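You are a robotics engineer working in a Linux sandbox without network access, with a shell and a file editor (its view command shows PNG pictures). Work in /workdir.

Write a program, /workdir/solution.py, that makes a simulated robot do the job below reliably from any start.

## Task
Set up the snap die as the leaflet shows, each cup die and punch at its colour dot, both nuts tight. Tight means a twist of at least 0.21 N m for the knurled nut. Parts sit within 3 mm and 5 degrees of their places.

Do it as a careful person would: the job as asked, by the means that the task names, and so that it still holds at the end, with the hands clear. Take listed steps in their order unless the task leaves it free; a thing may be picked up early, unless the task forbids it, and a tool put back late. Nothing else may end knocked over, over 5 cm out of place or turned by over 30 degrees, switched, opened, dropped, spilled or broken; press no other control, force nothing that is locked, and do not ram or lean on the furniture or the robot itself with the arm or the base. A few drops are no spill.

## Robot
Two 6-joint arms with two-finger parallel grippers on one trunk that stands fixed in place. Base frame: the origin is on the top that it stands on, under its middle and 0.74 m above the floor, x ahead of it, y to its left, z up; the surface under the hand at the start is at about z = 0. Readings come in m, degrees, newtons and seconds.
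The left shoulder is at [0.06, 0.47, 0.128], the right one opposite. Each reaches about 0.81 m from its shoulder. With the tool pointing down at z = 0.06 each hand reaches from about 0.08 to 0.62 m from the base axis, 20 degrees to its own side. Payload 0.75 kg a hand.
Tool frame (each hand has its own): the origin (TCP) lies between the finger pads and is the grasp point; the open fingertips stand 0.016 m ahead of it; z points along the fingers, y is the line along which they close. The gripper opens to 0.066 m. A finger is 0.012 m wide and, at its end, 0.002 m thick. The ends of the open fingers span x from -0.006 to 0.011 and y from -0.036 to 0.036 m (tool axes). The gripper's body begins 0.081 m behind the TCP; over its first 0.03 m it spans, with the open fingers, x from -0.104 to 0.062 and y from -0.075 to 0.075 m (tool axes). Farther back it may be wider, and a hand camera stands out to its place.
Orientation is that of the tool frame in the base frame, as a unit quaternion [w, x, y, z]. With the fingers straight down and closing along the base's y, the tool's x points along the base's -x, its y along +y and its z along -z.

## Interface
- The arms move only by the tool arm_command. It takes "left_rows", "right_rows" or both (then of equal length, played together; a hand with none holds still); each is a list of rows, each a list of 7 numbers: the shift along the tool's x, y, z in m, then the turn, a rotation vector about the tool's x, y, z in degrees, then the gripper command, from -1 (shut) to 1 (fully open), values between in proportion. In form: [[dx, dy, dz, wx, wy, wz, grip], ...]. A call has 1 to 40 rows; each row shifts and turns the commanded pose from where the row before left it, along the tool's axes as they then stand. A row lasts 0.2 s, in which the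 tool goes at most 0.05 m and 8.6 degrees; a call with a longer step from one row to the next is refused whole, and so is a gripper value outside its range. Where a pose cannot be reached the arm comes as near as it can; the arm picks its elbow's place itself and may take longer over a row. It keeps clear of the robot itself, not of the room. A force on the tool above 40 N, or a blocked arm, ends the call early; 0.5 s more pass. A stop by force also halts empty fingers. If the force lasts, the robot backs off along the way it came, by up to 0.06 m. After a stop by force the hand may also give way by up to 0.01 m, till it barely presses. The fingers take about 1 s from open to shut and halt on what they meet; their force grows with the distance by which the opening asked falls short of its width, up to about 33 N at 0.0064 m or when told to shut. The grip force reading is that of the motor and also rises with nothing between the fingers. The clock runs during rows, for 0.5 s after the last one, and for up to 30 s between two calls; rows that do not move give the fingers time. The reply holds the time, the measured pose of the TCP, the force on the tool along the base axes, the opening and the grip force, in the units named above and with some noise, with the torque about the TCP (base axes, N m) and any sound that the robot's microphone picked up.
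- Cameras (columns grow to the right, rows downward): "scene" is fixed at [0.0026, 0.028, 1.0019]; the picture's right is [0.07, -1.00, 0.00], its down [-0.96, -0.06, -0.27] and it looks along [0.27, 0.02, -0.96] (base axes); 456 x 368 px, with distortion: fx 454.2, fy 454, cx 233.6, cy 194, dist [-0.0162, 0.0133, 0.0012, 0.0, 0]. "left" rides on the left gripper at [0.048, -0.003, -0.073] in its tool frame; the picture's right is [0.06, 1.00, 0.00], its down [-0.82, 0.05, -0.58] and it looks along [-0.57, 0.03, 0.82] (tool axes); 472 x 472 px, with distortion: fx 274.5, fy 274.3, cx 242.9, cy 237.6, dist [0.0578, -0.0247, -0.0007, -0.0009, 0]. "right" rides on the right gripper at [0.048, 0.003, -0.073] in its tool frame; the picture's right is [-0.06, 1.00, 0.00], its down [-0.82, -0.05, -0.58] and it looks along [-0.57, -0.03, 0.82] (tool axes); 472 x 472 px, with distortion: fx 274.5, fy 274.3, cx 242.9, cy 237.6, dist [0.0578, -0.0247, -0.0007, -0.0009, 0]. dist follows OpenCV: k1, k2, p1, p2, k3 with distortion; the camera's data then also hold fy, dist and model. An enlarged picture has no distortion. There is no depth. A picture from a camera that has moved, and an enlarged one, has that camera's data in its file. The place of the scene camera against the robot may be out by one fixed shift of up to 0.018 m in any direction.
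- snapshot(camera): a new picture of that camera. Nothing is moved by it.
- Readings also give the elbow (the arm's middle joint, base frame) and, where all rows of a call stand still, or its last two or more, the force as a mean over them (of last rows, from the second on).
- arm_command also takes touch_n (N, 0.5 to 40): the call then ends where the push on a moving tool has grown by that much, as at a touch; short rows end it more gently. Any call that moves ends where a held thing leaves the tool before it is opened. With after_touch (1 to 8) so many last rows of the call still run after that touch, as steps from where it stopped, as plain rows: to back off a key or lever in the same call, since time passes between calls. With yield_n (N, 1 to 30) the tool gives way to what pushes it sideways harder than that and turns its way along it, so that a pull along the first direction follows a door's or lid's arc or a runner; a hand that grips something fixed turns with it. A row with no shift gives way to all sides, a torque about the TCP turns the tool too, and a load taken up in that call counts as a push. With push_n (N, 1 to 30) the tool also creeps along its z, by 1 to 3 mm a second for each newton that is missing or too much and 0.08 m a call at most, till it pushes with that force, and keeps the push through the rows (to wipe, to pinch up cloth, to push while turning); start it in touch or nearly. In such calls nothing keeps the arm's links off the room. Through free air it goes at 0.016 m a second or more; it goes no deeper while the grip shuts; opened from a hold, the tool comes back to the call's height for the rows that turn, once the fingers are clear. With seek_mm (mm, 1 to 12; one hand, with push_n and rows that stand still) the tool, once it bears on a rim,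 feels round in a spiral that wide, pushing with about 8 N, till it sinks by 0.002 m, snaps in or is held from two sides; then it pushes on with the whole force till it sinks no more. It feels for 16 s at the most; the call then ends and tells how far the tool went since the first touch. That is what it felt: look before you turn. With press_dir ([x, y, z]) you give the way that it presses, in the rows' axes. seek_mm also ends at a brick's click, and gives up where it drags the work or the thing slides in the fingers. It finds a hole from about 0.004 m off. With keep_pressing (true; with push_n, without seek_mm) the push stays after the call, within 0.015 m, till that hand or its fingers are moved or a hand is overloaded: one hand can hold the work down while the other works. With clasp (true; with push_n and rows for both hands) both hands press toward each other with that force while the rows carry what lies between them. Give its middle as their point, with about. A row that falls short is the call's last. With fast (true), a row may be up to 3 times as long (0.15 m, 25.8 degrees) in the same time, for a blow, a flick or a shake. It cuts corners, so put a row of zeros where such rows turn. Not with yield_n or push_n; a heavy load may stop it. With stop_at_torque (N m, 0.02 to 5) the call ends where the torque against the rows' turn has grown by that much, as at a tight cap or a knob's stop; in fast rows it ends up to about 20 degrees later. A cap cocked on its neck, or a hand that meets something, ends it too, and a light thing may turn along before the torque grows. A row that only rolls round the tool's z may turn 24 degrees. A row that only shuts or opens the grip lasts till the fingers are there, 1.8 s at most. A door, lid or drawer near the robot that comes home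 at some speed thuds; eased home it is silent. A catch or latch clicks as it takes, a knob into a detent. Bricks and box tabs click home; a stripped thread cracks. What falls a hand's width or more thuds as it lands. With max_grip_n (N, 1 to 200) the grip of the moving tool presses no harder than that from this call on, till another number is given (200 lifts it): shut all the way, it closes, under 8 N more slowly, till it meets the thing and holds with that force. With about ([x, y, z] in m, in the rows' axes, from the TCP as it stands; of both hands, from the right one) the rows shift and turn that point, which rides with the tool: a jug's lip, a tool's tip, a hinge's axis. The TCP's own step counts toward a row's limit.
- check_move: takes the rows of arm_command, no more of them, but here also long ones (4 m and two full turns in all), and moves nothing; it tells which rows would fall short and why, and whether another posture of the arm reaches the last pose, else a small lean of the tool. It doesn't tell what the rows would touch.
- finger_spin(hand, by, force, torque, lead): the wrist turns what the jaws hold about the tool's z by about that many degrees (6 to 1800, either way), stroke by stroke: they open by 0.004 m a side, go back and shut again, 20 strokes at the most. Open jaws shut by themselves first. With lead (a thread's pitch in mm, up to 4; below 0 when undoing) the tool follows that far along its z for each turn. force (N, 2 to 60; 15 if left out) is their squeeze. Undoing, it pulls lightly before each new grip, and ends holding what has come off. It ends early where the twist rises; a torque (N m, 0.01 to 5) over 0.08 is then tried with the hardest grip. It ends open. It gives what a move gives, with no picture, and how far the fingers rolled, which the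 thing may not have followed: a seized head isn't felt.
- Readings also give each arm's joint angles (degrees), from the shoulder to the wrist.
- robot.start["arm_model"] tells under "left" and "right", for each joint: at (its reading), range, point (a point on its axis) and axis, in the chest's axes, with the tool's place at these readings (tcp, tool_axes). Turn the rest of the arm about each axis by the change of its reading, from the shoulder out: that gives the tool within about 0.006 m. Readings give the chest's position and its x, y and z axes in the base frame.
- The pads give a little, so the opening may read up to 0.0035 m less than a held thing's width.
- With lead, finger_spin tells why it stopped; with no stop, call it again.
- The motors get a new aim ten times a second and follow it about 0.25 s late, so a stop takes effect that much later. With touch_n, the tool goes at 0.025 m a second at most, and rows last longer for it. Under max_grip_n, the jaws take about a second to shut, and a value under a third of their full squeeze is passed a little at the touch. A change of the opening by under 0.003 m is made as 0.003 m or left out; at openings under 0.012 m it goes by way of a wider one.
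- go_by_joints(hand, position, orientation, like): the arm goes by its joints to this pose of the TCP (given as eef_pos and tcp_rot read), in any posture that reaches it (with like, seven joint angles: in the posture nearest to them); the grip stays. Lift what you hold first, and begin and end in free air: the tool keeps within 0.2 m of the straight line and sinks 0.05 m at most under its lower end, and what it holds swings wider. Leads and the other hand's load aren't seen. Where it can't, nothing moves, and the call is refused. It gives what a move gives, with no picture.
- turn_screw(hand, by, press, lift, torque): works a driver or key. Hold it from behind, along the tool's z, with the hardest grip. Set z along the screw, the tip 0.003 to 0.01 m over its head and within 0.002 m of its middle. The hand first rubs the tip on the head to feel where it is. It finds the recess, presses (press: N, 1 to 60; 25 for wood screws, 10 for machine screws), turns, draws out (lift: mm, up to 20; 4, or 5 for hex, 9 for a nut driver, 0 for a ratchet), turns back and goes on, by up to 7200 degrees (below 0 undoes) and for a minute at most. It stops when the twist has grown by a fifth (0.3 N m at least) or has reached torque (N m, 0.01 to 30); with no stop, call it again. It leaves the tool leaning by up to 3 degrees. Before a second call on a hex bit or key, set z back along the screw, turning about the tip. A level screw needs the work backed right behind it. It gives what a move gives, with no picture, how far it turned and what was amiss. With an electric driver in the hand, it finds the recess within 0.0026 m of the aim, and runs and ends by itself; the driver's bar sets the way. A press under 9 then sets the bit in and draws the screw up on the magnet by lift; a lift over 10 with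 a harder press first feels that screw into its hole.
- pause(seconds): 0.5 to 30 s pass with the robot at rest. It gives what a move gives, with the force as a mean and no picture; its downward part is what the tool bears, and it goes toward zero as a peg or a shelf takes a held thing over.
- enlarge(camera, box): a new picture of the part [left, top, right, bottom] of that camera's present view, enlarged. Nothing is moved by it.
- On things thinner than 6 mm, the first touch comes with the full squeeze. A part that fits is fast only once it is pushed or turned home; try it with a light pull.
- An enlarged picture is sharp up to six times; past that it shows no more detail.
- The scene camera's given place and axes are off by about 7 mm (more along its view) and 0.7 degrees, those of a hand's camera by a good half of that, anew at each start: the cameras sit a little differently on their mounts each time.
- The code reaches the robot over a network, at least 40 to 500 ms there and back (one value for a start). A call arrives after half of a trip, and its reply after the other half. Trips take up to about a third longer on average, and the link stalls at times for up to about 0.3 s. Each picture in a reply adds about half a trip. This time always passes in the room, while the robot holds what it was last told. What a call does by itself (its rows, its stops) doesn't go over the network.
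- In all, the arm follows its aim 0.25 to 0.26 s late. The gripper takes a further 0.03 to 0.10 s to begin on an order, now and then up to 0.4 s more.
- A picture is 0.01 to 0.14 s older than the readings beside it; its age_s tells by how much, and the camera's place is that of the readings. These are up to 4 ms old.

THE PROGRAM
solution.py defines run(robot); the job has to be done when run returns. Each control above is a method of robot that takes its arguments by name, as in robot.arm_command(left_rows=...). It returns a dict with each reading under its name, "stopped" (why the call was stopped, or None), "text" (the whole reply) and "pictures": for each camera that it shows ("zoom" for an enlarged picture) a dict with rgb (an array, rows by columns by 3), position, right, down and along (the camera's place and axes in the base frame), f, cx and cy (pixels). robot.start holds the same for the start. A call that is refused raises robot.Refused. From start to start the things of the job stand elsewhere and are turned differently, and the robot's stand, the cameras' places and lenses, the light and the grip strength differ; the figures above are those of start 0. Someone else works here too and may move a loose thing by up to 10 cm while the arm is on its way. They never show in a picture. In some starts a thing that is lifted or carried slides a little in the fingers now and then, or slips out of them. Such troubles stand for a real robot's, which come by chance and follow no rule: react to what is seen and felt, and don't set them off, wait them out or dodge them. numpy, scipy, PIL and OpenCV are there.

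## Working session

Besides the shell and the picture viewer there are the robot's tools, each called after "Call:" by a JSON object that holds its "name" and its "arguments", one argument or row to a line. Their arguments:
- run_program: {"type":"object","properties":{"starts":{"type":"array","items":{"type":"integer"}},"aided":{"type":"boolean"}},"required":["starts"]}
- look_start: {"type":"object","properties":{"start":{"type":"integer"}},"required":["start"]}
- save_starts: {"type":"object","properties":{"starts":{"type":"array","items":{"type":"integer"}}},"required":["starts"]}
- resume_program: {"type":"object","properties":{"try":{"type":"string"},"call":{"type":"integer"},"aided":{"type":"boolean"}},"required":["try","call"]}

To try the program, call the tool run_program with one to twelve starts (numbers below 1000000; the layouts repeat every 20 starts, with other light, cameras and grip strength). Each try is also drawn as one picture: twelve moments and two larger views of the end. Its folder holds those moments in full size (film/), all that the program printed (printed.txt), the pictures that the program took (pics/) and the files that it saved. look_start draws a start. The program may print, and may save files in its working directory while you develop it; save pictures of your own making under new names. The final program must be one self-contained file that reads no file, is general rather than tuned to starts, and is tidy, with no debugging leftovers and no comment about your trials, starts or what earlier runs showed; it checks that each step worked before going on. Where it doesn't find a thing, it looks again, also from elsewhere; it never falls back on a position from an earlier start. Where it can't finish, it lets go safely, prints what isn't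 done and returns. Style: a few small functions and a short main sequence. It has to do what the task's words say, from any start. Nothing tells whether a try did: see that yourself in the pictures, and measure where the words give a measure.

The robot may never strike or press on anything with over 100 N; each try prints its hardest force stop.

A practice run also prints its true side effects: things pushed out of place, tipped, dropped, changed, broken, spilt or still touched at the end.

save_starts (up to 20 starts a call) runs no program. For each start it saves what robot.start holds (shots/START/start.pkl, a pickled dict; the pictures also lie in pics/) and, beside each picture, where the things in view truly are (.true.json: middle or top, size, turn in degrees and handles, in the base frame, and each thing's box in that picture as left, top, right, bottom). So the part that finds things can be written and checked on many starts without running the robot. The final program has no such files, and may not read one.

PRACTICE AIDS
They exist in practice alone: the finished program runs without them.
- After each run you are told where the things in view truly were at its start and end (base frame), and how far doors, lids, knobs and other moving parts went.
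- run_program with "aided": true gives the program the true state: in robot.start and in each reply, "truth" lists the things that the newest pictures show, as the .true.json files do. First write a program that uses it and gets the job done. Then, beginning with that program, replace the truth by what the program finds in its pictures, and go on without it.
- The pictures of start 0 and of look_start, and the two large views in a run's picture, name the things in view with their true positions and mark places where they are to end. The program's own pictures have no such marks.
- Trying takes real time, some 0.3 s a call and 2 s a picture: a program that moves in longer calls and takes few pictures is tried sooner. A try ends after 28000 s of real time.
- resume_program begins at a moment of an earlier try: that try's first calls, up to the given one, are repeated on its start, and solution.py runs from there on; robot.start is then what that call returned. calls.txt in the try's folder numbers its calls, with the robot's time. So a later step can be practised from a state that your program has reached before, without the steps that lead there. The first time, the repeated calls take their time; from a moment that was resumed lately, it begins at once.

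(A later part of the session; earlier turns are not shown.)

Call:
{"name": "run_program", "arguments": {
  "starts": [3,8],
  "aided": true
}}

```text
start 3: the program ran to its end; ended at 368 s after 190 calls; force stops 0; side effects: none; picture: runs/014_start3/film.png
truly, at the start (base frame, m): cup die middle [0.206, 0.211, 0.022], turned 34.0 degrees; snap punch middle [0.389, -0.411, 0.034], turned -62.0 degrees; cup die middle [0.258, 0.099, 0.022], turned -124.0 degrees; snap punch middle [0.381, -0.207, 0.034], turned -113.0 degrees; cup die middle [0.227, 0.263, 0.022], turned -138.0 degrees; snap punch middle [0.422, -0.283, 0.034], turned 95.0 degrees; die spring middle [0.452, 0.327, 0.032], turned -19.0 degrees; die spring middle [0.315, 0.24, 0.032], turned 9.0 degrees; edge guide middle [0.197, 0.015, 0.016], turned 176.0 degrees; punch plate middle [0.456, 0.045, 0.023], turned 78.0 degrees; die bolster middle [0.315, -0.045, 0.057], turned -90.0 degrees; snap die kit board middle [0.345, -0.045, 0.025], turned -90.0 degrees; snap die leaflet middle [0.617, -0.071, 0.133], turned -91.0 degrees
truly, at the end (base frame, m): cup die middle [0.307, -0.011, 0.033], turned -29.0 degrees; snap punch middle [0.389, -0.411, 0.034], turned -62.0 degrees; cup die middle [0.307, -0.045, 0.033], turned 154.0 degrees; snap punch middle [0.381, -0.207, 0.034], turned -113.0 degrees; cup die middle [0.307, -0.079, 0.033], turned 110.0 degrees; snap punch middle [0.422, -0.283, 0.034], turned 95.0 degrees; die spring middle [0.452, 0.327, 0.032], turned -19.0 degrees; die spring middle [0.315, 0.24, 0.032], turned 9.0 degrees; edge guide middle [0.344, -0.045, 0.038], turned -90.0 degrees; punch plate middle [0.456, 0.045, 0.023], turned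 78.0 degrees; knurled nut middle [0.217, -0.22, 0.016], turned 26.0 degrees; knurled nut middle [0.232, -0.335, 0.016], turned 50.0 degrees; orange t-shirt middle [0.351, -0.568, 0.038], its own corners (two of the hem, then the upper outer ends) [[0.359, -0.648, 0.006], [0.347, -0.577, 0.005], [0.449, -0.519, 0.005], [0.275, -0.623, 0.005]], the middle of its top edge [0.375, -0.481, 0.012], 20% lying open; pressing basket middle [0.36, -0.572, 0.05], turned 0.0 degrees; die bolster middle [0.315, -0.045, 0.057], turned -90.0 degrees; snap die kit board middle [0.345, -0.045, 0.025], turned -90.0 degrees
The snap die is set up.

start 8: the program ran to its end; ended at 527 s after 186 calls; force stops 12, the hardest at 54 N; side effects: die set board is still touched; picture: runs/014_start8/film.png
truly, at the start (base frame, m): cup die middle [0.178, 0.252, 0.013], turned 93.0 degrees; cup die middle [0.146, 0.168, 0.013], turned 52.0 degrees; snap punch middle [0.384, -0.116, 0.034], turned -166.0 degrees; cup die middle [0.282, 0.366, 0.022], turned 156.0 degrees; snap punch middle [0.347, -0.291, 0.034], turned 128.0 degrees; die spring middle [0.342, 0.332, 0.032], turned -77.0 degrees; die spring middle [0.34, 0.276, 0.032], turned 155.0 degrees; edge guide middle [0.169, -0.008, 0.007], turned -88.0 degrees; punch plate middle [0.464, -0.051, 0.024], turned 88.0 degrees; knurled nut middle [0.212, -0.17, 0.016], turned -23.0 degrees; knurled nut middle [0.292, -0.28, 0.016], turned -76.0 degrees; die bolster middle [0.315, 0.005, 0.057], turned -90.0 degrees; snap die kit board middle [0.345, 0.005, 0.025], turned -90.0 degrees; snap die leaflet middle [0.623, 0.034, 0.133], turned -90.0 degrees
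truly, at the end (base frame, m): cup die middle [0.307, 0.039, 0.033], turned 94.0 degrees; snap punch middle [0.419, -0.327, 0.034], turned -112.0 degrees; cup die middle [0.307, 0.005, 0.033], turned -45.0 degrees; snap punch middle [0.384, -0.116, 0.034], turned -166.0 degrees; cup die middle [0.307, -0.029, 0.033], turned -135.0 degrees; snap punch middle [0.347, -0.291, 0.034], turned 128.0 degrees; die spring middle [0.342, 0.332, 0.032], turned -77.0 degrees; die spring middle [0.34, 0.276, 0.032], turned 155.0 degrees; edge guide middle [0.169, -0.008, 0.007], turned -88.0 degrees; punch plate middle [0.465, -0.051, 0.024], turned 89.0 degrees; knurled nut middle [0.212, -0.17, 0.016], turned -23.0 degrees; knurled nut middle [0.292, -0.28, 0.016], turned -76.0 degrees; die bolster middle [0.315, 0.005, 0.057], turned -90.0 degrees; snap die kit board middle [0.345, 0.005, 0.025], turned -90.0 degrees; snap die leaflet middle [0.623, 0.034, 0.133], turned -90.0 degrees
yellow cup die: it is not where it was
yellow cup die: it slipped out of the fingers
edge guide: the arm was stopped on its way
edge guide: the arm was stopped on its way
edge guide: the arm was stopped on its way
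edge guide: the arm was stopped on its way
edge guide: the arm was stopped on its way
edge guide: the arm was stopped on its way
edge guide: the arm was stopped on its way
edge guide: the arm was stopped on its way
edge guide: the arm was stopped on its way
Not finished: the edge guide is not in its place.
right arm: the arm was stopped on its way
right arm: the arm was stopped on its way
```

```bash
cd /workdir; cut -c1-190 runs/014_start3/log.txt
```

```text
3/8 learn left 0.62 173.24 [15.1 -34.6 -12.4 3.0 -3.7 -1.2]
5/13 learn left 0.63 173.72 [10.2 -1.7 -12.0 2.6 -3.5 -0.5]
7/17 learn left 0.64 168.07 [-2.9 -0.3 1.1 -0.3 -0.9 0.2]
9/22 learn left 0.66 120.24 [-2.2 0.5 1.0 0.6 -1.0 -0.1]
9/22 learn left 0.62 172.87 [2.3 -2.9 2.6 -0.2 0.2 0.0]
9/22 learn left 0.63 181.96 [-3.3 2.4 0.3 0.2 0.3 0.2]
9/22 learn left 0.64 168.68 [-0.1 -0.0 0.7 0.2 0.1 0.1]
9/22 learn left 0.66 121.11 [0.1 0.6 0.7 0.4 -0.6 -0.0]
11/27 learn left 0.61 101.75 [-0.8 0.5 0.4 -0.1 0.6 0.2]
13/32 learn left 0.79 84.08 [1.7 0.8 1.9 0.3 -1.3 0.2]
15/36 learn left 0.83 44.38 [-0.0 -0.6 0.9 -0.5 1.6 0.2]
17/40 learn left 0.66 14.19 [1.3 -1.8 1.6 -1.7 0.1 0.7]
19/44 learn left 0 0 [0.0 0.0 0.0 0.0 0.0 0.0]
21/50 learn left 0 0 [0.0 0.0 0.0 0.0 0.0 0.0]
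24/60 learn right 0.62 176.77 [2.6 -48.0 2.2 -0.5 -0.7 1.3]
26/64 learn right 0.59 155.24 [0.0 -4.8 -0.5 -0.4 0.2 1.3]
28/68 learn right 0.64 172.43 [0.6 -0.8 1.7 -0.5 -0.3 1.2]
30/73 learn right 0.63 107.87 [-2.0 0.4 3.0 0.5 -0.1 0.1]
30/73 learn right 0.62 175.33 [-0.9 2.2 -4.2 0.1 -0.1 -0.1]
30/73 learn right 0.59 156.76 [-1.1 -2.5 -3.9 0.2 0.3 -0.2]
30/73 learn right 0.64 173.21 [-0.0 0.5 0.6 -0.3 -0.1 0.1]
30/73 learn right 0.63 107.27 [-0.3 1.2 2.7 0.3 -0.2 0.1]
32/78 learn right 0.58 82.34 [-0.7 -0.7 -0.7 -0.0 0.6 -0.1]
34/84 learn right 0.73 85.90 [-0.6 1.0 -0.2 -0.3 -0.4 -0.2]
36/87 learn right 0.89 19.91 [-0.3 1.0 0.3 0.2 0.7 -0.2]
38/92 learn right 0.71 17.97 [-1.9 -3.2 0.7 -1.6 -0.2 0.5]
40/95 learn right 0 0 [0.0 0.0 0.0 0.0 0.0 0.0]
42/102 learn right 0 0 [0.0 0.0 0.0 0.0 0.0 0.0]
42/102 find edge guide 0.87 E(-0.0 -1.0 -3.1) t6:0
42/102 find nut 0.87 E(0.6 -0.4 -2.2) t2:0
42/102 find red punch 0.81 E(0.9 -0.9 0.4) t4:0
42/102 find spring 0.77 E(0.1 0.7 0.3) t1:0
42/102 find punch plate 0.77 E(0.9 -0.3 -0.0) t4:4
42/102 find yellow punch 0.75 E(1.1 -0.5 -0.8) t0:0
42/102 find nut 0.74 E(1.7 3.1 0.7) t0:0
42/102 find yellow cup die 0.73 E(0.2 -1.5 -3.8) t3:0
42/102 find green punch 0.72 E(1.7 1.3 -0.6) t3:0
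42/102 find spring 0.71 E(-0.9 0.1 1.7) t0:0
42/102 find red cup die 0.53 E(-1.3 -0.0 -0.7) t4:0
42/102 find green cup die 0.41 E(-0.3 -0.3 -3.8) t3:0
42/102 == green cup die [-88.1 307.6 22.7]
45/141 inspect 0.80 0.74 E(0.2 1.3 -0.6) t0:0
45/141 move left True 0.77 [-87.9 309.2 39.1] [-0.3 -0.0 -1.0] [-8.1 -33.8 55.2]
47/145 track 0.80 E(-0.3 1.9 -0.6) t0:0
48/147   reach [-1.2 0.7 -4.5 0.1 0.1 -0.1] [0.2 1.5 0.8 0.1 1.7 0.0] -> [-0.7 0.9 -0.7 0.0 0.2 -0.3]
49/148   reach [-0.7 0.9 -0.7 0.0 0.2 -0.3] [0.0 0.1 0.3 0.1 0.3 0.4] -> [0.0 -0.4 0.1 0.0 0.2 -0.1]
50/150 grasp [0.2 -0.0 -2.0 -0.5 -0.0 0.1]
53/154 lifted 18.70 [7.3 0.0 30.2]
55/160 inhand 0.82 27.96 [0.3 0.0 -1.2 -0.1 0.2 0.0]
55/160 die 0.78 61.29 [0.0 -1.1 2.1 -0.0 0.0 -0.1]
55/160 lineup [0.2 -2.6 -6.7 -0.7 -0.3 0.2] E(-0.2 -0.7 2.3) t1:1
56/162   reach [-0.1 -2.7 -2.7 -0.4 -0.1 0.0] [0.0 0.6 0.1 0.2 1.0 0.0] -> [-0.7 1.3 -1.5 0.1 0.3 0.0]
57/163   reach [-0.7 1.3 -1.5 0.1 0.3 0.0] [0.1 0.2 0.2 0.4 0.0 0.1] -> [0.5 -0.5 0.3 -0.0 -0.1 0.1]
58/164   reach [0.5 -0.5 0.3 -0.0 -0.1 0.1] [0.0 0.0 0.0 0.0 0.2 0.0] -> [0.7 -0.9 1.4 -0.2 -0.1 0.0]
59/166   reach [0.7 -0.9 1.4 -0.2 -0.1 0.0] [0.0 0.0 0.0 0.0 0.3 0.0] -> [-0.9 2.0 -2.9 0.3 0.2 -0.4]
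60/167   reach [-0.9 2.0 -2.9 0.3 0.2 -0.4] [0.1 0.4 0.5 0.2 0.2 0.5] -> [-0.4 -0.8 0.2 -0.0 -0.1 0.1]
61/168   reach [-0.4 -0.8 0.2 -0.0 -0.1 0.1] [0.0 0.0 0.0 0.2 0.1 0.0] -> [-0.1 -1.0 0.7 -0.1 -0.3 0.1]
62/170   reach [-0.1 -1.0 0.7 -0.1 -0.3 0.1] [0.0 0.0 0.0 0.1 0.3 0.0] -> [0.7 2.1 -0.8 0.1 0.3 -0.2]
63/170 inhand 0.81 26.84 [0.3 0.0 -1.2 -0.1 0.1 -0.0]
63/170 die 0.72 48.74 [-0.2 -0.8 -0.1 0.0 -0.0 -0.2]
63/170 lineup [0.4 2.4 -4.0 0.1 0.4 -0.4] E(-0.8 -1.2 0.5) t0:1
64/171   reach [0.3 2.4 -1.7 0.1 0.3 -0.4] [0.2 0.1 0.5 0.3 0.1 0.6] -> [-1.2 1.0 -0.8 0.1 -0.0 -0.0]
65/172   reach [-1.2 1.0 -0.8 0.1 -0.0 -0.0] [0.0 0.0 0.3 0.2 0.0 0.1] -> [-0.6 -1.2 0.7 -0.2 -0.2 -0.1]
66/174   reach [-0.6 -1.2 0.7 -0.2 -0.2 -0.1] [0.0 0.0 0.0 0.2 0.3 0.1] -> [1.0 0.8 -1.6 0.1 0.1 0.1]
67/175   reach [1.0 0.8 -1.6 0.1 0.1 0.1] [0.1 0.4 0.1 0.1 0.1 0.0] -> [0.1 -0.5 0.2 -0.0 -0.2 -0.0]
68/175 inhand 0.85 29.26 [0.4 0.0 -1.3 -0.2 0.1 0.0]
68/175 die 0.79 56.81 [0.0 -0.6 0.1 0.0 0.0 -0.2]
68/175 lineup [0.4 -0.3 0.5 -0.1 -0.2 -0.0] E(-0.4 -0.3 0.2) t0:0
69/177 lower False [-8.8 -34.2 22.7] [2.2 -3.2 1.5]
73/182 die 0.62 88.00 [-0.4 -0.2 0.3 0.0 0.0 -0.1]
73/182 seated 0.70 0.84 [-0.1 -0.3 -0.6 -0.0 -0.2 -0.0] E(-0.5 -0.2 -0.2) t0:0
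73/182 == red cup die [-110.1 256.2 25.8]
76/189 inspect 0.81 0.75 E(0.1 0.9 -0.6) t0:0
76/189 move left True 0.15 [-107.5 257.2 38.3] [-0.1 0.0 -1.0] [-7.5 32.7 54.8]
78/192 track 0.81 E(0.2 1.2 -0.7) t0:0
79/194   reach [-2.6 1.6 -4.6 0.1 0.2 -0.2] [0.0 1.3 1.0 0.3 1.6 0.1] -> [-0.2 0.4 -0.6 0.1 0.1 0.2]
80/196 grasp [-0.3 -1.2 -1.7 0.1 0.1 -0.0]
82/199 lifted 18.70 [6.0 0.0 30.6]
84/204 inhand 0.76 23.31 [-0.1 0.1 -1.9 0.2 0.4 -0.0]
84/204 die 0.62 65.50 [-0.4 0.2 0.7 -0.0 0.0 -0.3]
84/204 lineup [0.9 -0.7 -12.0 -0.5 -0.7 -0.3] E(-0.1 -0.2 0.3) t1:1
85/207   reach [0.7 -0.9 -4.8 -0.3 -0.4 -0.5] [0.0 0.9 0.8 0.0 1.5 0.4] -> [0.1 0.6 -1.4 0.0 0.2 -0.1]
86/208   reach [0.1 0.6 -1.4 0.0 0.2 -0.1] [0.1 0.3 0.2 0.2 0.2 0.2] -> [-0.3 0.5 -0.2 0.1 0.2 -0.1]
87/209   reach [-0.3 0.5 -0.2 0.1 0.2 -0.1] [0.1 0.0 0.1 0.2 0.0 0.2] -> [-0.4 -0.2 0.4 0.0 -0.1 0.3]
88/210   reach [-0.4 -0.2 0.4 0.0 -0.1 0.3] [0.0 0.0 0.0 0.1 0.0 0.0] -> [0.8 -0.4 -0.4 -0.1 0.3 -0.2]
89/211   reach [0.8 -0.4 -0.4 -0.1 0.3 -0.2] [0.2 0.1 0.0 0.3 0.3 0.5] -> [0.4 -0.7 0.2 0.0 -0.1 -0.3]
90/212   reach [0.4 -0.7 0.2 0.0 -0.1 -0.3] [0.0 0.0 0.0 0.0 0.2 0.4] -> [0.9 -0.4 0.9 -0.1 -0.1 0.1]
91/214   reach [0.9 -0.4 0.9 -0.1 -0.1 0.1] [0.1 0.0 0.0 0.0 0.2 0.0] -> [-1.4 3.9 -2.0 0.5 0.4 0.1]
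92/214 inhand 0.78 24.45 [-0.3 0.2 -1.5 0.2 0.2 0.0]
92/214 die 0.62 58.89 [-0.4 -0.4 0.9 -0.0 0.0 -0.1]
92/214 lineup [-1.8 3.5 -4.3 1.0 0.8 0.3] E(0.4 -0.6 -0.3) t1:1
93/216   reach [-1.6 3.6 -1.7 0.6 0.4 0.3] [0.1 0.0 0.8 0.3 0.0 0.0] -> [-0.5 0.0 -0.0 0.3 0.1 0.2]
94/217   reach [-0.5 0.0 -0.0 0.3 0.1 0.2] [0.0 0.0 0.0 0.1 0.0 0.0] -> [-0.2 -1.6 0.9 0.1 -0.1 0.2]
95/218   reach [-0.2 -1.6 0.9 0.1 -0.1 0.2] [0.0 0.0 0.0 0.2 0.3 0.0] -> [1.3 0.5 -1.7 0.1 0.0 -0.3]
96/219   reach [1.3 0.5 -1.7 0.1 0.0 -0.3] [0.1 0.4 0.1 0.0 0.3 0.4] -> [0.4 -0.7 0.2 -0.1 -0.1 0.0]
97/220   reach [0.4 -0.7 0.2 -0.1 -0.1 0.0] [0.0 0.0 0.0 0.0 0.2 0.0] -> [-0.4 -1.1 0.7 -0.2 -0.1 0.0]
98/222   reach [-0.4 -1.1 0.7 -0.2 -0.1 0.0] [0.0 0.0 0.0 0.2 0.2 0.0] -> [-1.3 3.4 -0.9 0.4 0.4 -0.2]
99/224   reach [-1.3 3.4 -0.9 0.4 0.4 -0.2] [0.1 0.0 0.6 0.2 0.0 0.3] -> [0.7 0.7 -1.0 0.1 0.1 -0.0]
100/224 inhand 0.76 23.43 [-0.0 0.2 -1.8 0.1 0.4 0.0]
100/224 die 0.60 54.26 [-0.4 0.2 0.8 -0.0 0.0 -0.3]
100/224 lineup [1.0 1.1 -2.9 0.1 0.1 -0.1] E(-0.2 0.2 0.2) t0:1
101/225   reach [0.9 1.1 -1.2 0.1 0.1 -0.1] [0.2 0.2 0.2 0.0 0.2 0.3] -> [-0.4 0.0 -0.5 -0.0 0.1 -0.2]
102/226   reach [-0.4 0.0 -0.5 -0.0 0.1 -0.2] [0.0 0.1 0.1 0.1 0.2 0.2] -> [-0.5 0.1 -0.3 -0.1 0.0 0.2]
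103/227   reach [-0.5 0.1 -0.3 -0.1 0.0 0.2] [0.0 0.0 0.1 0.2 0.1 0.0] -> [0.4 -0.4 0.4 -0.1 -0.3 0.2]
104/229   reach [0.4 -0.4 0.4 -0.1 -0.3 0.2] [0.0 0.0 0.0 0.0 0.1 0.0] -> [-0.0 0.3 -1.1 0.2 0.2 -0.2]
105/230   reach [-0.0 0.3 -1.1 0.2 0.2 -0.2] [0.0 0.3 0.0 0.1 0.0 0.3] -> [0.5 -0.4 0.1 0.0 0.2 -0.2]
106/231   reach [0.5 -0.4 0.1 0.0 0.2 -0.2] [0.1 0.0 0.0 0.2 0.2 0.3] -> [0.1 -1.0 1.0 -0.1 0.1 0.3]
107/233   reach [0.1 -1.0 1.0 -0.1 0.1 0.3] [0.0 0.0 0.0 0.1 0.2 0.0] -> [0.2 1.1 -1.8 0.2 0.1 -0.3]
108/233 inhand 0.74 22.37 [0.0 0.2 -1.9 0.1 0.5 0.0]
108/233 die 0.60 54.01 [-0.3 -0.0 1.5 -0.0 0.0 -0.1]
108/233 lineup [0.3 0.7 -3.8 0.2 0.1 -0.2] E(-0.6 0.3 0.8) t0:1
109/234   reach [0.3 0.7 -1.5 0.1 0.1 -0.2] [0.1 0.3 0.2 0.0 0.2 0.2] -> [-0.7 0.6 -0.3 0.1 0.0 -0.1]
110/235   reach [-0.7 0.6 -0.3 0.1 0.0 -0.1] [0.0 0.0 0.2 0.1 0.0 0.1] -> [-0.5 0.1 0.1 0.0 0.1 -0.1]
111/237 lower False [-8.4 33.9 23.9] [0.1 -0.9 1.4]
115/243 die 0.73 116.11 [-0.5 -0.2 0.0 -0.0 -0.0 -0.0]
115/243 seated 0.68 0.83 [-0.0 0.1 0.3 0.1 -0.4 -0.0] E(-0.5 -0.2 -0.5) t0:0
115/243 == yellow cup die [-56.6 142.7 22.8]
117/247 inspect 0.80 0.74 E(-0.2 1.0 -0.5) t0:0
117/247 move left True 0.44 [-57.4 144.9 39.2] [-0.3 0.0 -1.0] [-8.6 -0.0 55.2]
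119/250 track 0.83 E(-0.3 1.0 -0.4) t0:0
120/253   reach [-0.3 0.3 -4.4 0.2 0.2 -0.3] [0.1 1.1 0.5 0.0 1.1 0.1] -> [-0.6 0.3 -1.3 0.2 0.1 -0.1]
121/254   reach [-0.6 0.3 -1.3 0.2 0.1 -0.1] [0.0 0.4 0.1 0.1 0.1 0.2] -> [0.0 -0.7 0.3 0.0 0.0 -0.0]
122/255 grasp [-0.5 0.4 -0.6 -0.1 -0.2 0.1]
124/258 lifted 18.70 [8.0 -0.0 29.7]
126/264 inhand 0.78 26.46 [0.1 0.1 0.1 0.1 0.2 0.0]
126/264 die 0.68 97.76 [-0.3 -0.2 0.7 -0.0 0.0 -0.1]
126/264 lineup [-0.8 -0.7 -10.8 -0.2 0.1 0.3] E(0.5 -0.5 -0.0) t0:1
127/265   reach [-1.1 -0.8 -4.3 -0.1 0.1 0.1] [0.0 0.9 0.4 0.3 0.9 0.0] -> [0.7 -0.3 -0.7 -0.3 -0.4 -0.0]
128/266   reach [0.7 -0.3 -0.7 -0.3 -0.4 -0.0] [0.1 0.0 0.4 0.0 0.6 0.0] -> [-0.2 0.2 0.5 -0.2 -0.3 0.0]
129/268   reach [-0.2 0.2 0.5 -0.2 -0.3 0.0] [0.0 0.0 0.0 0.0 0.0 0.0] -> [-0.1 2.1 -1.0 0.2 0.2 0.0]
130/269   reach [-0.1 2.1 -1.0 0.2 0.2 0.0] [0.1 0.0 0.4 0.2 0.0 0.1] -> [-0.1 -1.0 0.8 -0.0 -0.1 -0.1]
131/271   reach [-0.1 -1.0 0.8 -0.0 -0.1 -0.1] [0.0 0.0 0.0 0.1 0.2 0.1] -> [0.5 0.1 -1.4 0.0 0.3 -0.3]
132/272   reach [0.5 0.1 -1.4 0.0 0.3 -0.3] [0.2 0.3 0.0 0.3 0.2 0.5] -> [0.4 -1.2 0.4 -0.1 -0.2 -0.0]
133/273   reach [0.4 -1.2 0.4 -0.1 -0.2 -0.0] [0.0 0.0 0.0 0.0 0.3 0.0] -> [0.1 0.6 0.8 0.1 -0.0 0.1]
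134/273 inhand 0.77 26.17 [0.0 0.1 0.3 -0.0 0.6 -0.0]
134/273 die 0.67 95.52 [-0.4 -0.1 0.6 0.0 0.0 -0.1]
134/273 lineup [-0.0 0.6 1.9 -0.3 -0.2 0.2] E(-0.3 -0.8 -0.8) t0:0
135/275 lower True [-7.0 -3.6 30.3] [0.8 0.7 0.3]
136/283 seek [-7.3 -0.9 19.3] the left tool went since the first touch: [-0.0007, 0.0039, -0.0111] / stopped in row 2 (left hand): it sank and bears again, or is held from two side
140/288 die 0.65 133.01 [-0.4 0.0 0.5 0.0 0.0 0.1]
140/288 seated 0.68 0.80 [-0.1 -0.2 0.5 -0.0 0.0 -0.0] E(-0.4 0.0 -0.0) t0:0
140/288 == edge guide [-118.0 59.0 12.9]
143/295 inspect 0.98 0.92 E(-0.1 -0.6 -2.5) t3:0
143/295 move right True 0.06 [-115.3 59.8 26.1] [-0.0 -0.0 -1.0] [27.6 3.1 56.0]
146/307 track 0.94 E(0.6 -0.7 -1.8) t3:0
147/309   reach [4.1 -2.2 -2.7 0.6 0.0 -0.0] [0.0 0.1 1.1 1.2 1.3 0.4] -> [-0.3 0.9 -0.2 -0.1 -0.0 -0.1]
148/310   reach [-0.3 0.9 -0.2 -0.1 -0.0 -0.1] [0.1 0.1 0.0 0.0 0.2 0.2] -> [-0.3 1.0 -0.1 -0.1 -0.0 -0.1]
149/311   reach [-0.3 1.0 -0.1 -0.1 -0.0 -0.1] [0.1 0.0 0.0 0.0 0.2 0.2] -> [-0.2 1.0 0.3 -0.0 -0.0 0.0]
150/312   reach [-0.2 1.0 0.3 -0.0 -0.0 0.0] [0.1 0.0 0.0 0.1 0.2 0.1] -> [0.7 -0.7 0.4 -0.2 0.1 0.0]
151/313   reach [0.7 -0.7 0.4 -0.2 0.1 0.0] [0.0 0.0 0.1 0.2 0.0 0.0] -> [0.6 -1.2 0.5 -0.3 0.1 0.0]
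152/315   reach [0.6 -1.2 0.5 -0.3 0.1 0.0] [0.0 0.0 0.1 0.2 0.0 0.0] -> [-2.6 -1.6 -1.7 -0.2 0.3 -0.3]
153/316   reach [-2.6 -1.6 -1.7 -0.2 0.3 -0.3] [0.2 0.3 0.4 0.0 0.1 0.5] -> [-0.3 -0.5 -0.5 0.1 0.2 -0.2]
154/317 grasp [1.1 -0.0 -1.5 0.1 -0.2 0.2]
156/320 lifted 13.70 [1.9 -0.0 21.1]
158/326 inhand 0.78 45.14 [-0.2 0.0 -2.4 -2.1 0.9 -0.0]
158/326 die 0.57 65.85 [-0.1 0.4 0.3 -0.0 -0.0 0.1]
158/326 lineup [2.4 0.3 -14.2 0.6 -2.7 -0.1] E(-0.2 1.2 -0.5) t3:1
159/329   reach [2.5 0.4 -5.6 0.4 -1.7 0.0] [0.4 0.6 1.6 1.5 2.7 0.6] -> [-1.1 1.5 0.2 -0.0 -0.1 -0.1]
160/330   reach [-1.1 1.5 0.2 -0.0 -0.1 -0.1] [0.2 0.0 0.0 0.1 0.2 0.4] -> [1.3 -0.2 0.3 -0.0 -0.1 0.3]
161/331   reach [1.3 -0.2 0.3 -0.0 -0.1 0.3] [0.0 0.0 0.0 0.4 0.1 0.0] -> [0.7 0.1 0.3 0.0 0.0 0.1]
162/332   reach [0.7 0.1 0.3 0.0 0.0 0.1] [0.0 0.0 0.0 0.1 0.1 0.0] -> [0.5 0.6 0.6 0.2 0.2 0.1]
163/334   reach [0.5 0.6 0.6 0.2 0.2 0.1] [0.0 0.0 0.0 0.0 0.2 0.0] -> [-2.1 -0.6 -0.8 -0.2 0.3 -0.3]
164/334   reach [-2.1 -0.6 -0.8 -0.2 0.3 -0.3] [0.2 0.1 0.3 0.0 0.0 0.4] -> [-0.9 -1.3 -0.7 -0.2 0.2 0.1]
165/336   reach [-0.9 -1.3 -0.7 -0.2 0.2 0.1] [0.0 0.0 0.3 0.0 0.0 0.0] -> [1.0 -0.6 0.2 -0.1 0.0 0.1]
166/336 inhand 0.78 44.93 [-0.2 0.2 -2.6 -2.1 1.3 -0.0]
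166/336 die 0.57 58.35 [-0.2 0.4 0.2 -0.0 0.0 -0.1]
166/336 lineup [0.9 -0.6 0.1 0.3 0.1 -0.0] E(-0.2 1.0 -0.9) t0:3
167/337   reach [0.9 -0.6 0.0 0.2 0.0 -0.0] [0.0 0.0 0.0 0.3 0.0 0.1] -> [1.1 -0.4 0.2 0.2 -0.0 -0.1]
168/338   reach [1.1 -0.4 0.2 0.2 -0.0 -0.1] [0.0 0.0 0.0 0.3 0.1 0.2] -> [-0.1 0.6 0.3 0.5 0.3 -0.1]
169/340   reach [-0.1 0.6 0.3 0.5 0.3 -0.1] [0.0 0.0 0.0 0.0 0.1 0.1] -> [-1.5 -0.2 -1.4 -0.2 -0.0 -0.1]
170/341   reach [-1.5 -0.2 -1.4 -0.2 -0.0 -0.1] [0.2 0.3 0.2 0.1 0.2 0.3] -> [-0.7 -0.2 -0.8 -0.2 -0.0 -0.1]
171/342   reach [-0.7 -0.2 -0.8 -0.2 -0.0 -0.1] [0.1 0.2 0.1 0.1 0.0 0.2] -> [0.3 -0.3 0.2 0.0 -0.0 -0.1]
172/342 inhand 0.73 31.94 [-0.2 0.0 -2.5 -0.2 1.2 -0.1]
172/342 die 0.59 63.08 [-0.4 0.2 0.1 0.0 -0.0 -0.1]
172/342 lineup [-0.2 -0.5 0.6 -0.0 1.9 -0.2] E(-0.4 0.6 -0.5) t2:2
173/344   reach [-0.3 -0.6 0.2 -0.0 1.1 -0.2] [0.0 0.0 0.1 0.0 0.0 0.2] -> [0.4 0.2 -0.6 0.1 -0.1 -0.2]
174/345   reach [0.4 0.2 -0.6 0.1 -0.1 -0.2] [0.0 0.1 0.1 0.1 0.3 0.3] -> [0.7 0.2 0.3 0.2 -0.1 0.0]
175/346   reach [0.7 0.2 0.3 0.2 -0.1 0.0] [0.0 0.0 0.0 0.1 0.1 0.0] -> [0.0 0.0 0.5 0.2 0.0 0.0]
176/346 inhand 0.78 44.92 [-0.2 0.1 -2.7 -2.2 1.3 -0.0]
176/346 die 0.59 62.28 [-0.5 0.2 -0.0 0.0 -0.0 -0.1]
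176/346 lineup [0.3 0.1 0.9 0.4 -2.0 0.2] E(-0.6 0.1 -0.9) t2:1
177/349   reach [0.3 0.2 0.4 0.3 -1.2 0.2] [0.4 0.0 0.0 1.1 0.1 0.4] -> [-2.0 -1.1 -0.7 -0.4 -0.0 -0.1]
178/350   reach [-2.0 -1.1 -0.7 -0.4 -0.0 -0.1] [0.2 0.0 0.4 0.3 0.0 0.3] -> [-0.5 -1.4 -0.3 -0.3 0.1 -0.1]
179/350   reach [-0.5 -1.4 -0.3 -0.3 0.1 -0.1] [0.0 0.0 0.3 0.1 0.0 0.1] -> [0.4 0.6 0.6 -0.0 0.1 -0.1]
180/352   reach [0.4 0.6 0.6 -0.0 0.1 -0.1] [0.0 0.0 0.0 0.0 0.2 0.1] -> [0.4 0.6 -1.3 0.0 0.0 0.0]
181/353   reach [0.4 0.6 -1.3 0.0 0.0 0.0] [0.0 0.4 0.0 0.0 0.3 0.0] -> [0.4 0.7 -0.3 0.1 -0.0 0.0]
182/354   reach [0.4 0.7 -0.3 0.1 -0.0 0.0] [0.0 0.1 0.0 0.0 0.2 0.0] -> [0.6 0.9 0.4 0.2 -0.1 0.0]
183/355   reach [0.6 0.9 0.4 0.2 -0.1 0.0] [0.0 0.0 0.0 0.0 0.3 0.0] -> [0.2 -0.3 0.7 0.1 -0.0 0.0]
184/357 lower False [28.6 0.8 33.8] [1.3 0.5 1.5]
188/361 die 0.71 97.95 [-0.3 -0.0 0.2 -0.0 0.0 -0.1]
188/361 seated 0.78 0.90 [1.1 0.4 -0.7 -0.2 0.2 -0.1] E(-1.3 -0.1 0.2) t0:0
```

```bash
cd /workdir; grep -v "learn\|  reach" runs/014_start8/log.txt | cut -c1-230 | head -120
```

```text
42/92 find edge guide 1.02 E(-1.0 -1.4 -3.5) t93:90
42/92 find nut 0.99 E(0.7 -0.6 -2.2) t1:0
42/92 find nut 0.97 E(0.1 -0.8 0.1) t1:0
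42/92 find yellow punch 0.88 E(0.1 0.5 0.4) t0:0
42/92 find red punch 0.82 E(73.6 -36.7 1.4) t6:0
42/92 find green punch 0.81 E(-0.2 1.1 1.5) t4:0
42/92 find spring 0.80 E(0.1 0.7 0.4) t0:0
42/92 find yellow cup die 0.79 E(0.3 -0.2 -0.6) t178:180
42/92 find spring 0.75 E(0.1 0.2 -0.3) t1:0
42/92 find red cup die 0.67 E(0.1 -0.1 -0.5) t0:0
42/92 find punch plate 0.66 E(3.2 1.6 -3.3) t24:25
42/92 find green cup die 0.65 E(0.3 1.5 -3.0) t4:0
42/92 == green cup die [-32.5 362.2 23.6]
45/131 inspect 0.77 0.71 E(0.2 -0.5 -0.7) t0:0
45/131 move left True 0.31 [-33.7 359.4 38.3] [-0.1 0.0 -1.0] [-7.3 -35.2 54.4]
48/137 track 0.77 E(-0.7 0.2 -0.3) t0:0
50/140 grasp [0.0 0.9 -1.2 -0.0 -0.1 -0.1]
52/142 lifted 18.40 [6.1 0.0 30.1]
54/148 inhand 0.82 28.02 [0.6 0.1 3.7 -0.1 -0.1 0.0]
54/148 die 0.71 51.72 [0.1 0.2 -0.4 0.0 0.0 -0.0]
54/148 lineup [0.7 -0.5 -7.8 -0.4 0.7 -0.8] E(0.2 0.6 -0.1) t1:1
62/155 inhand 0.82 28.13 [0.6 0.0 3.6 -0.0 -0.2 -0.0]
62/155 die 0.75 51.34 [0.1 0.0 -0.3 0.0 0.0 -0.0]
62/155 lineup [-0.3 1.9 -6.5 0.8 0.3 -0.4] E(0.3 0.4 -0.3) t1:1
69/162 inhand 0.78 26.14 [0.7 0.0 3.7 -0.0 -0.1 -0.0]
69/162 die 0.78 53.13 [-0.1 0.0 -0.5 0.0 0.0 -0.1]
69/162 lineup [-0.9 -0.2 -0.1 -0.2 -0.2 -0.1] E(-0.3 0.2 -0.9) t0:0
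70/164 lower False [-8.0 -33.7 23.3] [0.5 -0.7 1.1]
74/167 die 0.66 103.17 [-0.3 0.2 -0.2 0.0 0.0 -0.1]
74/167 seated 0.64 0.80 [0.3 -0.1 -0.9 -0.0 0.1 -0.0] E(-0.3 0.2 -0.7) t0:0
74/167 == red cup die [-136.9 246.9 17.1]
77/174 inspect 0.84 0.78 E(0.4 -0.0 -0.6) t0:0
77/174 move left True 0.05 [-135.1 244.4 28.4] [-0.0 0.0 -1.0] [-6.7 31.6 53.3]
79/176 track 0.71 E(-0.1 0.2 -0.3) t0:0
82/180 grasp [-0.9 -1.0 -0.6 -0.3 -0.2 0.0]
84/183 lifted 18.60 [2.5 -0.0 29.1]
86/187 inhand 0.70 19.36 [0.4 0.0 -1.3 0.1 0.7 -0.0]
86/187 die 0.65 62.47 [-0.1 0.3 0.0 0.0 0.0 -0.0]
86/187 lineup [2.5 -0.8 -11.6 -0.8 -0.5 -0.2] E(-0.5 1.0 1.1) t1:0
92/193 inhand 0.72 20.24 [0.2 0.1 -0.7 0.0 0.5 -0.0]
92/193 die 0.68 55.91 [-0.1 0.2 -0.0 0.0 0.0 -0.1]
92/193 lineup [0.0 0.1 0.2 0.0 0.2 0.1] E(-0.0 0.1 0.3) t0:1
93/195 lower False [-7.7 34.2 24.0] [0.8 -0.6 2.2]
97/200 die 0.74 89.53 [-0.2 0.1 -0.2 0.0 -0.0 -0.0]
97/200 seated 0.68 0.82 [0.0 -0.1 0.5 0.2 -0.2 -0.0] E(-0.2 0.1 -0.7) t0:0
97/200 == yellow cup die [-168.9 162.9 7.9]
100/218   >> None right hand out of reach, approached as far as the arm can: row 18 (row 18: the arm would meet the robot's body; short by 0.009 m and 1.0 degrees)
101/218 inspect 0.06 0.00 E(-0.9 -12.0 -0.5) t180:180
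103/219 inspect 0.06 0.00 E(-5.4 1.8 -0.5) t180:180
103/219 TROUBLE it is not where it was
110/236 find yellow cup die 0.68 E(0.0 0.1 0.6) t176:180
110/236 == yellow cup die [-168.6 163.0 9.1]
112/250 inspect 0.88 0.82 E(-0.2 1.3 -0.6) t180:180
112/250 move left False 12.74 [-164.4 168.4 22.1] [-0.7 0.0 -0.7] [-107.9 127.1 28.2]
114/260 track 0.81 E(-0.0 1.2 -0.3) t180:180
118/264 grasp [-0.3 -0.2 -1.8 0.1 -0.1 -0.2]
120/267 lifted 18.40 [-5.5 0.0 4.0]
122/272 inhand 0.49 18.77 [0.5 -0.0 0.8 -0.0 0.9 -0.0]
124/276 lower False [-111.6 122.3 16.8] [-1.0 0.1 5.4]
126/278 == yellow cup die [-99.6 134.4 16.8]
129/292 inspect 0.42 0.36 E(-0.4 1.0 -0.2) t89:90
131/295 inspect 0.64 0.58 E(0.5 -0.1 -0.1) t89:90
131/295 move left True 5.13 [-95.2 137.0 32.7] [-0.7 -0.0 -0.7] [-18.8 0.1 50.7]
133/306 track 0.31 E(-0.4 0.7 0.2) t89:90
138/311 grasp [0.1 0.1 -3.4 0.2 -0.2 -0.2]
141/314 lifted 18.40 [-5.1 0.0 27.7]
142/316   >> stopped in row 5 (left hand): the held thing left the tool; the commanded pose is now the measured one heard: thud / stopped in row 5 (left hand): the held thing left the tool; the commanded pose is now the measured o
142/316 TROUBLE it slipped out of the fingers
148/332 find yellow cup die 0.81 E(0.5 1.7 -3.3) t87:90
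148/332 == yellow cup die [-82.8 207.1 16.0]
150/345 inspect 0.85 0.79 E(0.4 1.7 -0.4) t86:90
150/345 move left True 4.97 [-81.5 216.7 29.0] [0.7 -0.0 -0.8] [-14.6 0.1 54.9]
152/355 track 0.68 E(0.4 1.4 -0.3) t88:90
155/359 grasp [0.6 -0.0 -1.8 -0.1 -0.2 0.0]
157/362 lifted 18.40 [11.5 -0.0 27.3]
159/368 inhand 0.71 14.27 [0.9 0.0 -0.5 0.0 0.9 0.0]
159/368 die 0.62 113.19 [-0.1 0.6 -0.1 -0.0 0.0 0.2]
159/368 lineup [-0.8 2.7 -14.6 0.8 -0.1 -0.2] E(-0.2 1.1 1.0) t1:3
162/370 inhand 0.68 13.46 [0.8 0.0 -0.4 0.0 1.0 -0.0]
162/370 die 0.66 104.71 [0.0 0.8 -0.3 0.0 0.0 0.3]
162/370 lineup [-0.3 0.2 0.1 -0.0 0.0 0.1] E(0.3 0.6 0.1) t0:3
163/372 lower False [-7.6 1.1 22.6] [-0.2 -0.8 1.4]
167/376 die 0.68 173.62 [-0.3 0.7 -0.8 -0.0 0.0 0.2]
167/376 seated 0.79 0.91 [0.1 0.2 -0.0 -0.2 -0.3 -0.0] E(-0.3 0.6 -1.3) t0:0
167/376 == edge guide [-147.0 -14.4 3.5]
171/398 inspect 0.95 0.88 E(0.3 -0.3 -0.0) t90:90
171/398 move right False 17.12 [-144.9 -19.6 20.6] [-0.7 -0.0 -0.7] [-107.9 -7.1 70.4]
174/417 track 0.49 E(0.7 0.1 -0.1) t90:90
175/419   >> stopped in row 5 (right hand): the force on the tool passed its limit at 40 N (the readings are from after the stop); the commanded pose is now the measured one stops so far: 1, the hardest at 40 N / stopped in row 5 
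175/419 TROUBLE the arm was stopped on its way
175/419 == edge guide [-145.3 -12.9 6.9]
176/433   >> stopped in row 2 (right hand): the force on the tool passed its limit at 44 N (the readings are from after the stop); the commanded pose is now the measured one stops so far: 2, the hardest at 44 N / stopped in row 2 
177/434   >> stopped in row 2 (right hand): the force on the tool passed its limit at 48 N (the readings are from after the stop); the commanded pose is now the measured one stops so far: 3, the hardest at 48 N / stopped in row 2 
177/434 TROUBLE the arm was stopped on its way
177/434 == edge guide [-145.3 -12.9 6.9]
178/448   >> stopped in row 2 (right hand): the force on the tool passed its limit at 54 N (the readings are from after the stop); the commanded pose is now the measured one right hand out of reach, approached as far as the arm ca
178/448 TROUBLE the arm was stopped on its way
178/448 == edge guide [-145.3 -12.9 6.9]
179/462   >> stopped in row 2 (right hand): the force on the tool passed its limit at 48 N (the readings are from after the stop); the commanded pose is now the measured one stops so far: 5, the hardest at 54 N / stopped in row 2 
179/462 TROUBLE the arm was stopped on its way
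179/462 == edge guide [-145.3 -12.9 6.9]
180/476   >> stopped in row 2 (right hand): the force on the tool passed its limit at 46 N (the readings are from after the stop); the commanded pose is now the measured one stops so far: 6, the hardest at 54 N / stopped in row 2 
180/476 TROUBLE the arm was stopped on its way
180/476 == edge guide [-145.3 -12.9 6.9]
181/489   >> stopped in row 2 (right hand): the force on the tool passed its limit at 47 N (the readings are from after the stop); the commanded pose is now the measured one stops so far: 7, the hardest at 54 N / stopped in row 2 
181/489 TROUBLE the arm was stopped on its way
181/489 == edge guide [-145.3 -12.9 6.9]
182/501   >> stopped in row 2 (right hand): the force on the tool passed its limit at 40 N (the readings are from after the stop); the commanded pose is now the measured one stops so far: 8, the hardest at 54 N / stopped in row 2 
182/501 TROUBLE the arm was stopped on its way
182/501 == edge guide [-145.3 -12.9 6.9]
183/513   >> stopped in row 2 (right hand): the force on the tool passed its limit at 46 N (the readings are from after the stop); the commanded pose is now the measured one stops so far: 9, the hardest at 54 N / stopped in row 2 
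183/513 TROUBLE the arm was stopped on its way
183/513 == edge guide [-145.3 -12.9 6.9]
184/525   >> stopped in row 2 (right hand): the force on the tool passed its limit at 40 N (the readings are from after the stop); the commanded pose is now the measured one stops so far: 10, the hardest at 54 N / stopped in row 2
184/525 TROUBLE the arm was stopped on its way
185/526   >> stopped in row 1 (right hand): the force on the tool passed its limit at 40 N (the readings are from after the stop); the commanded pose is now the measured one stops so far: 11, the hardest at 54 N / stopped in row 1
186/527   >> stopped in row 2 (right hand): the force on the tool passed its limit at 40 N (the readings are from after the stop); the commanded pose is now the measured one stops so far: 12, the hardest at 54 N / stopped in row 2
```

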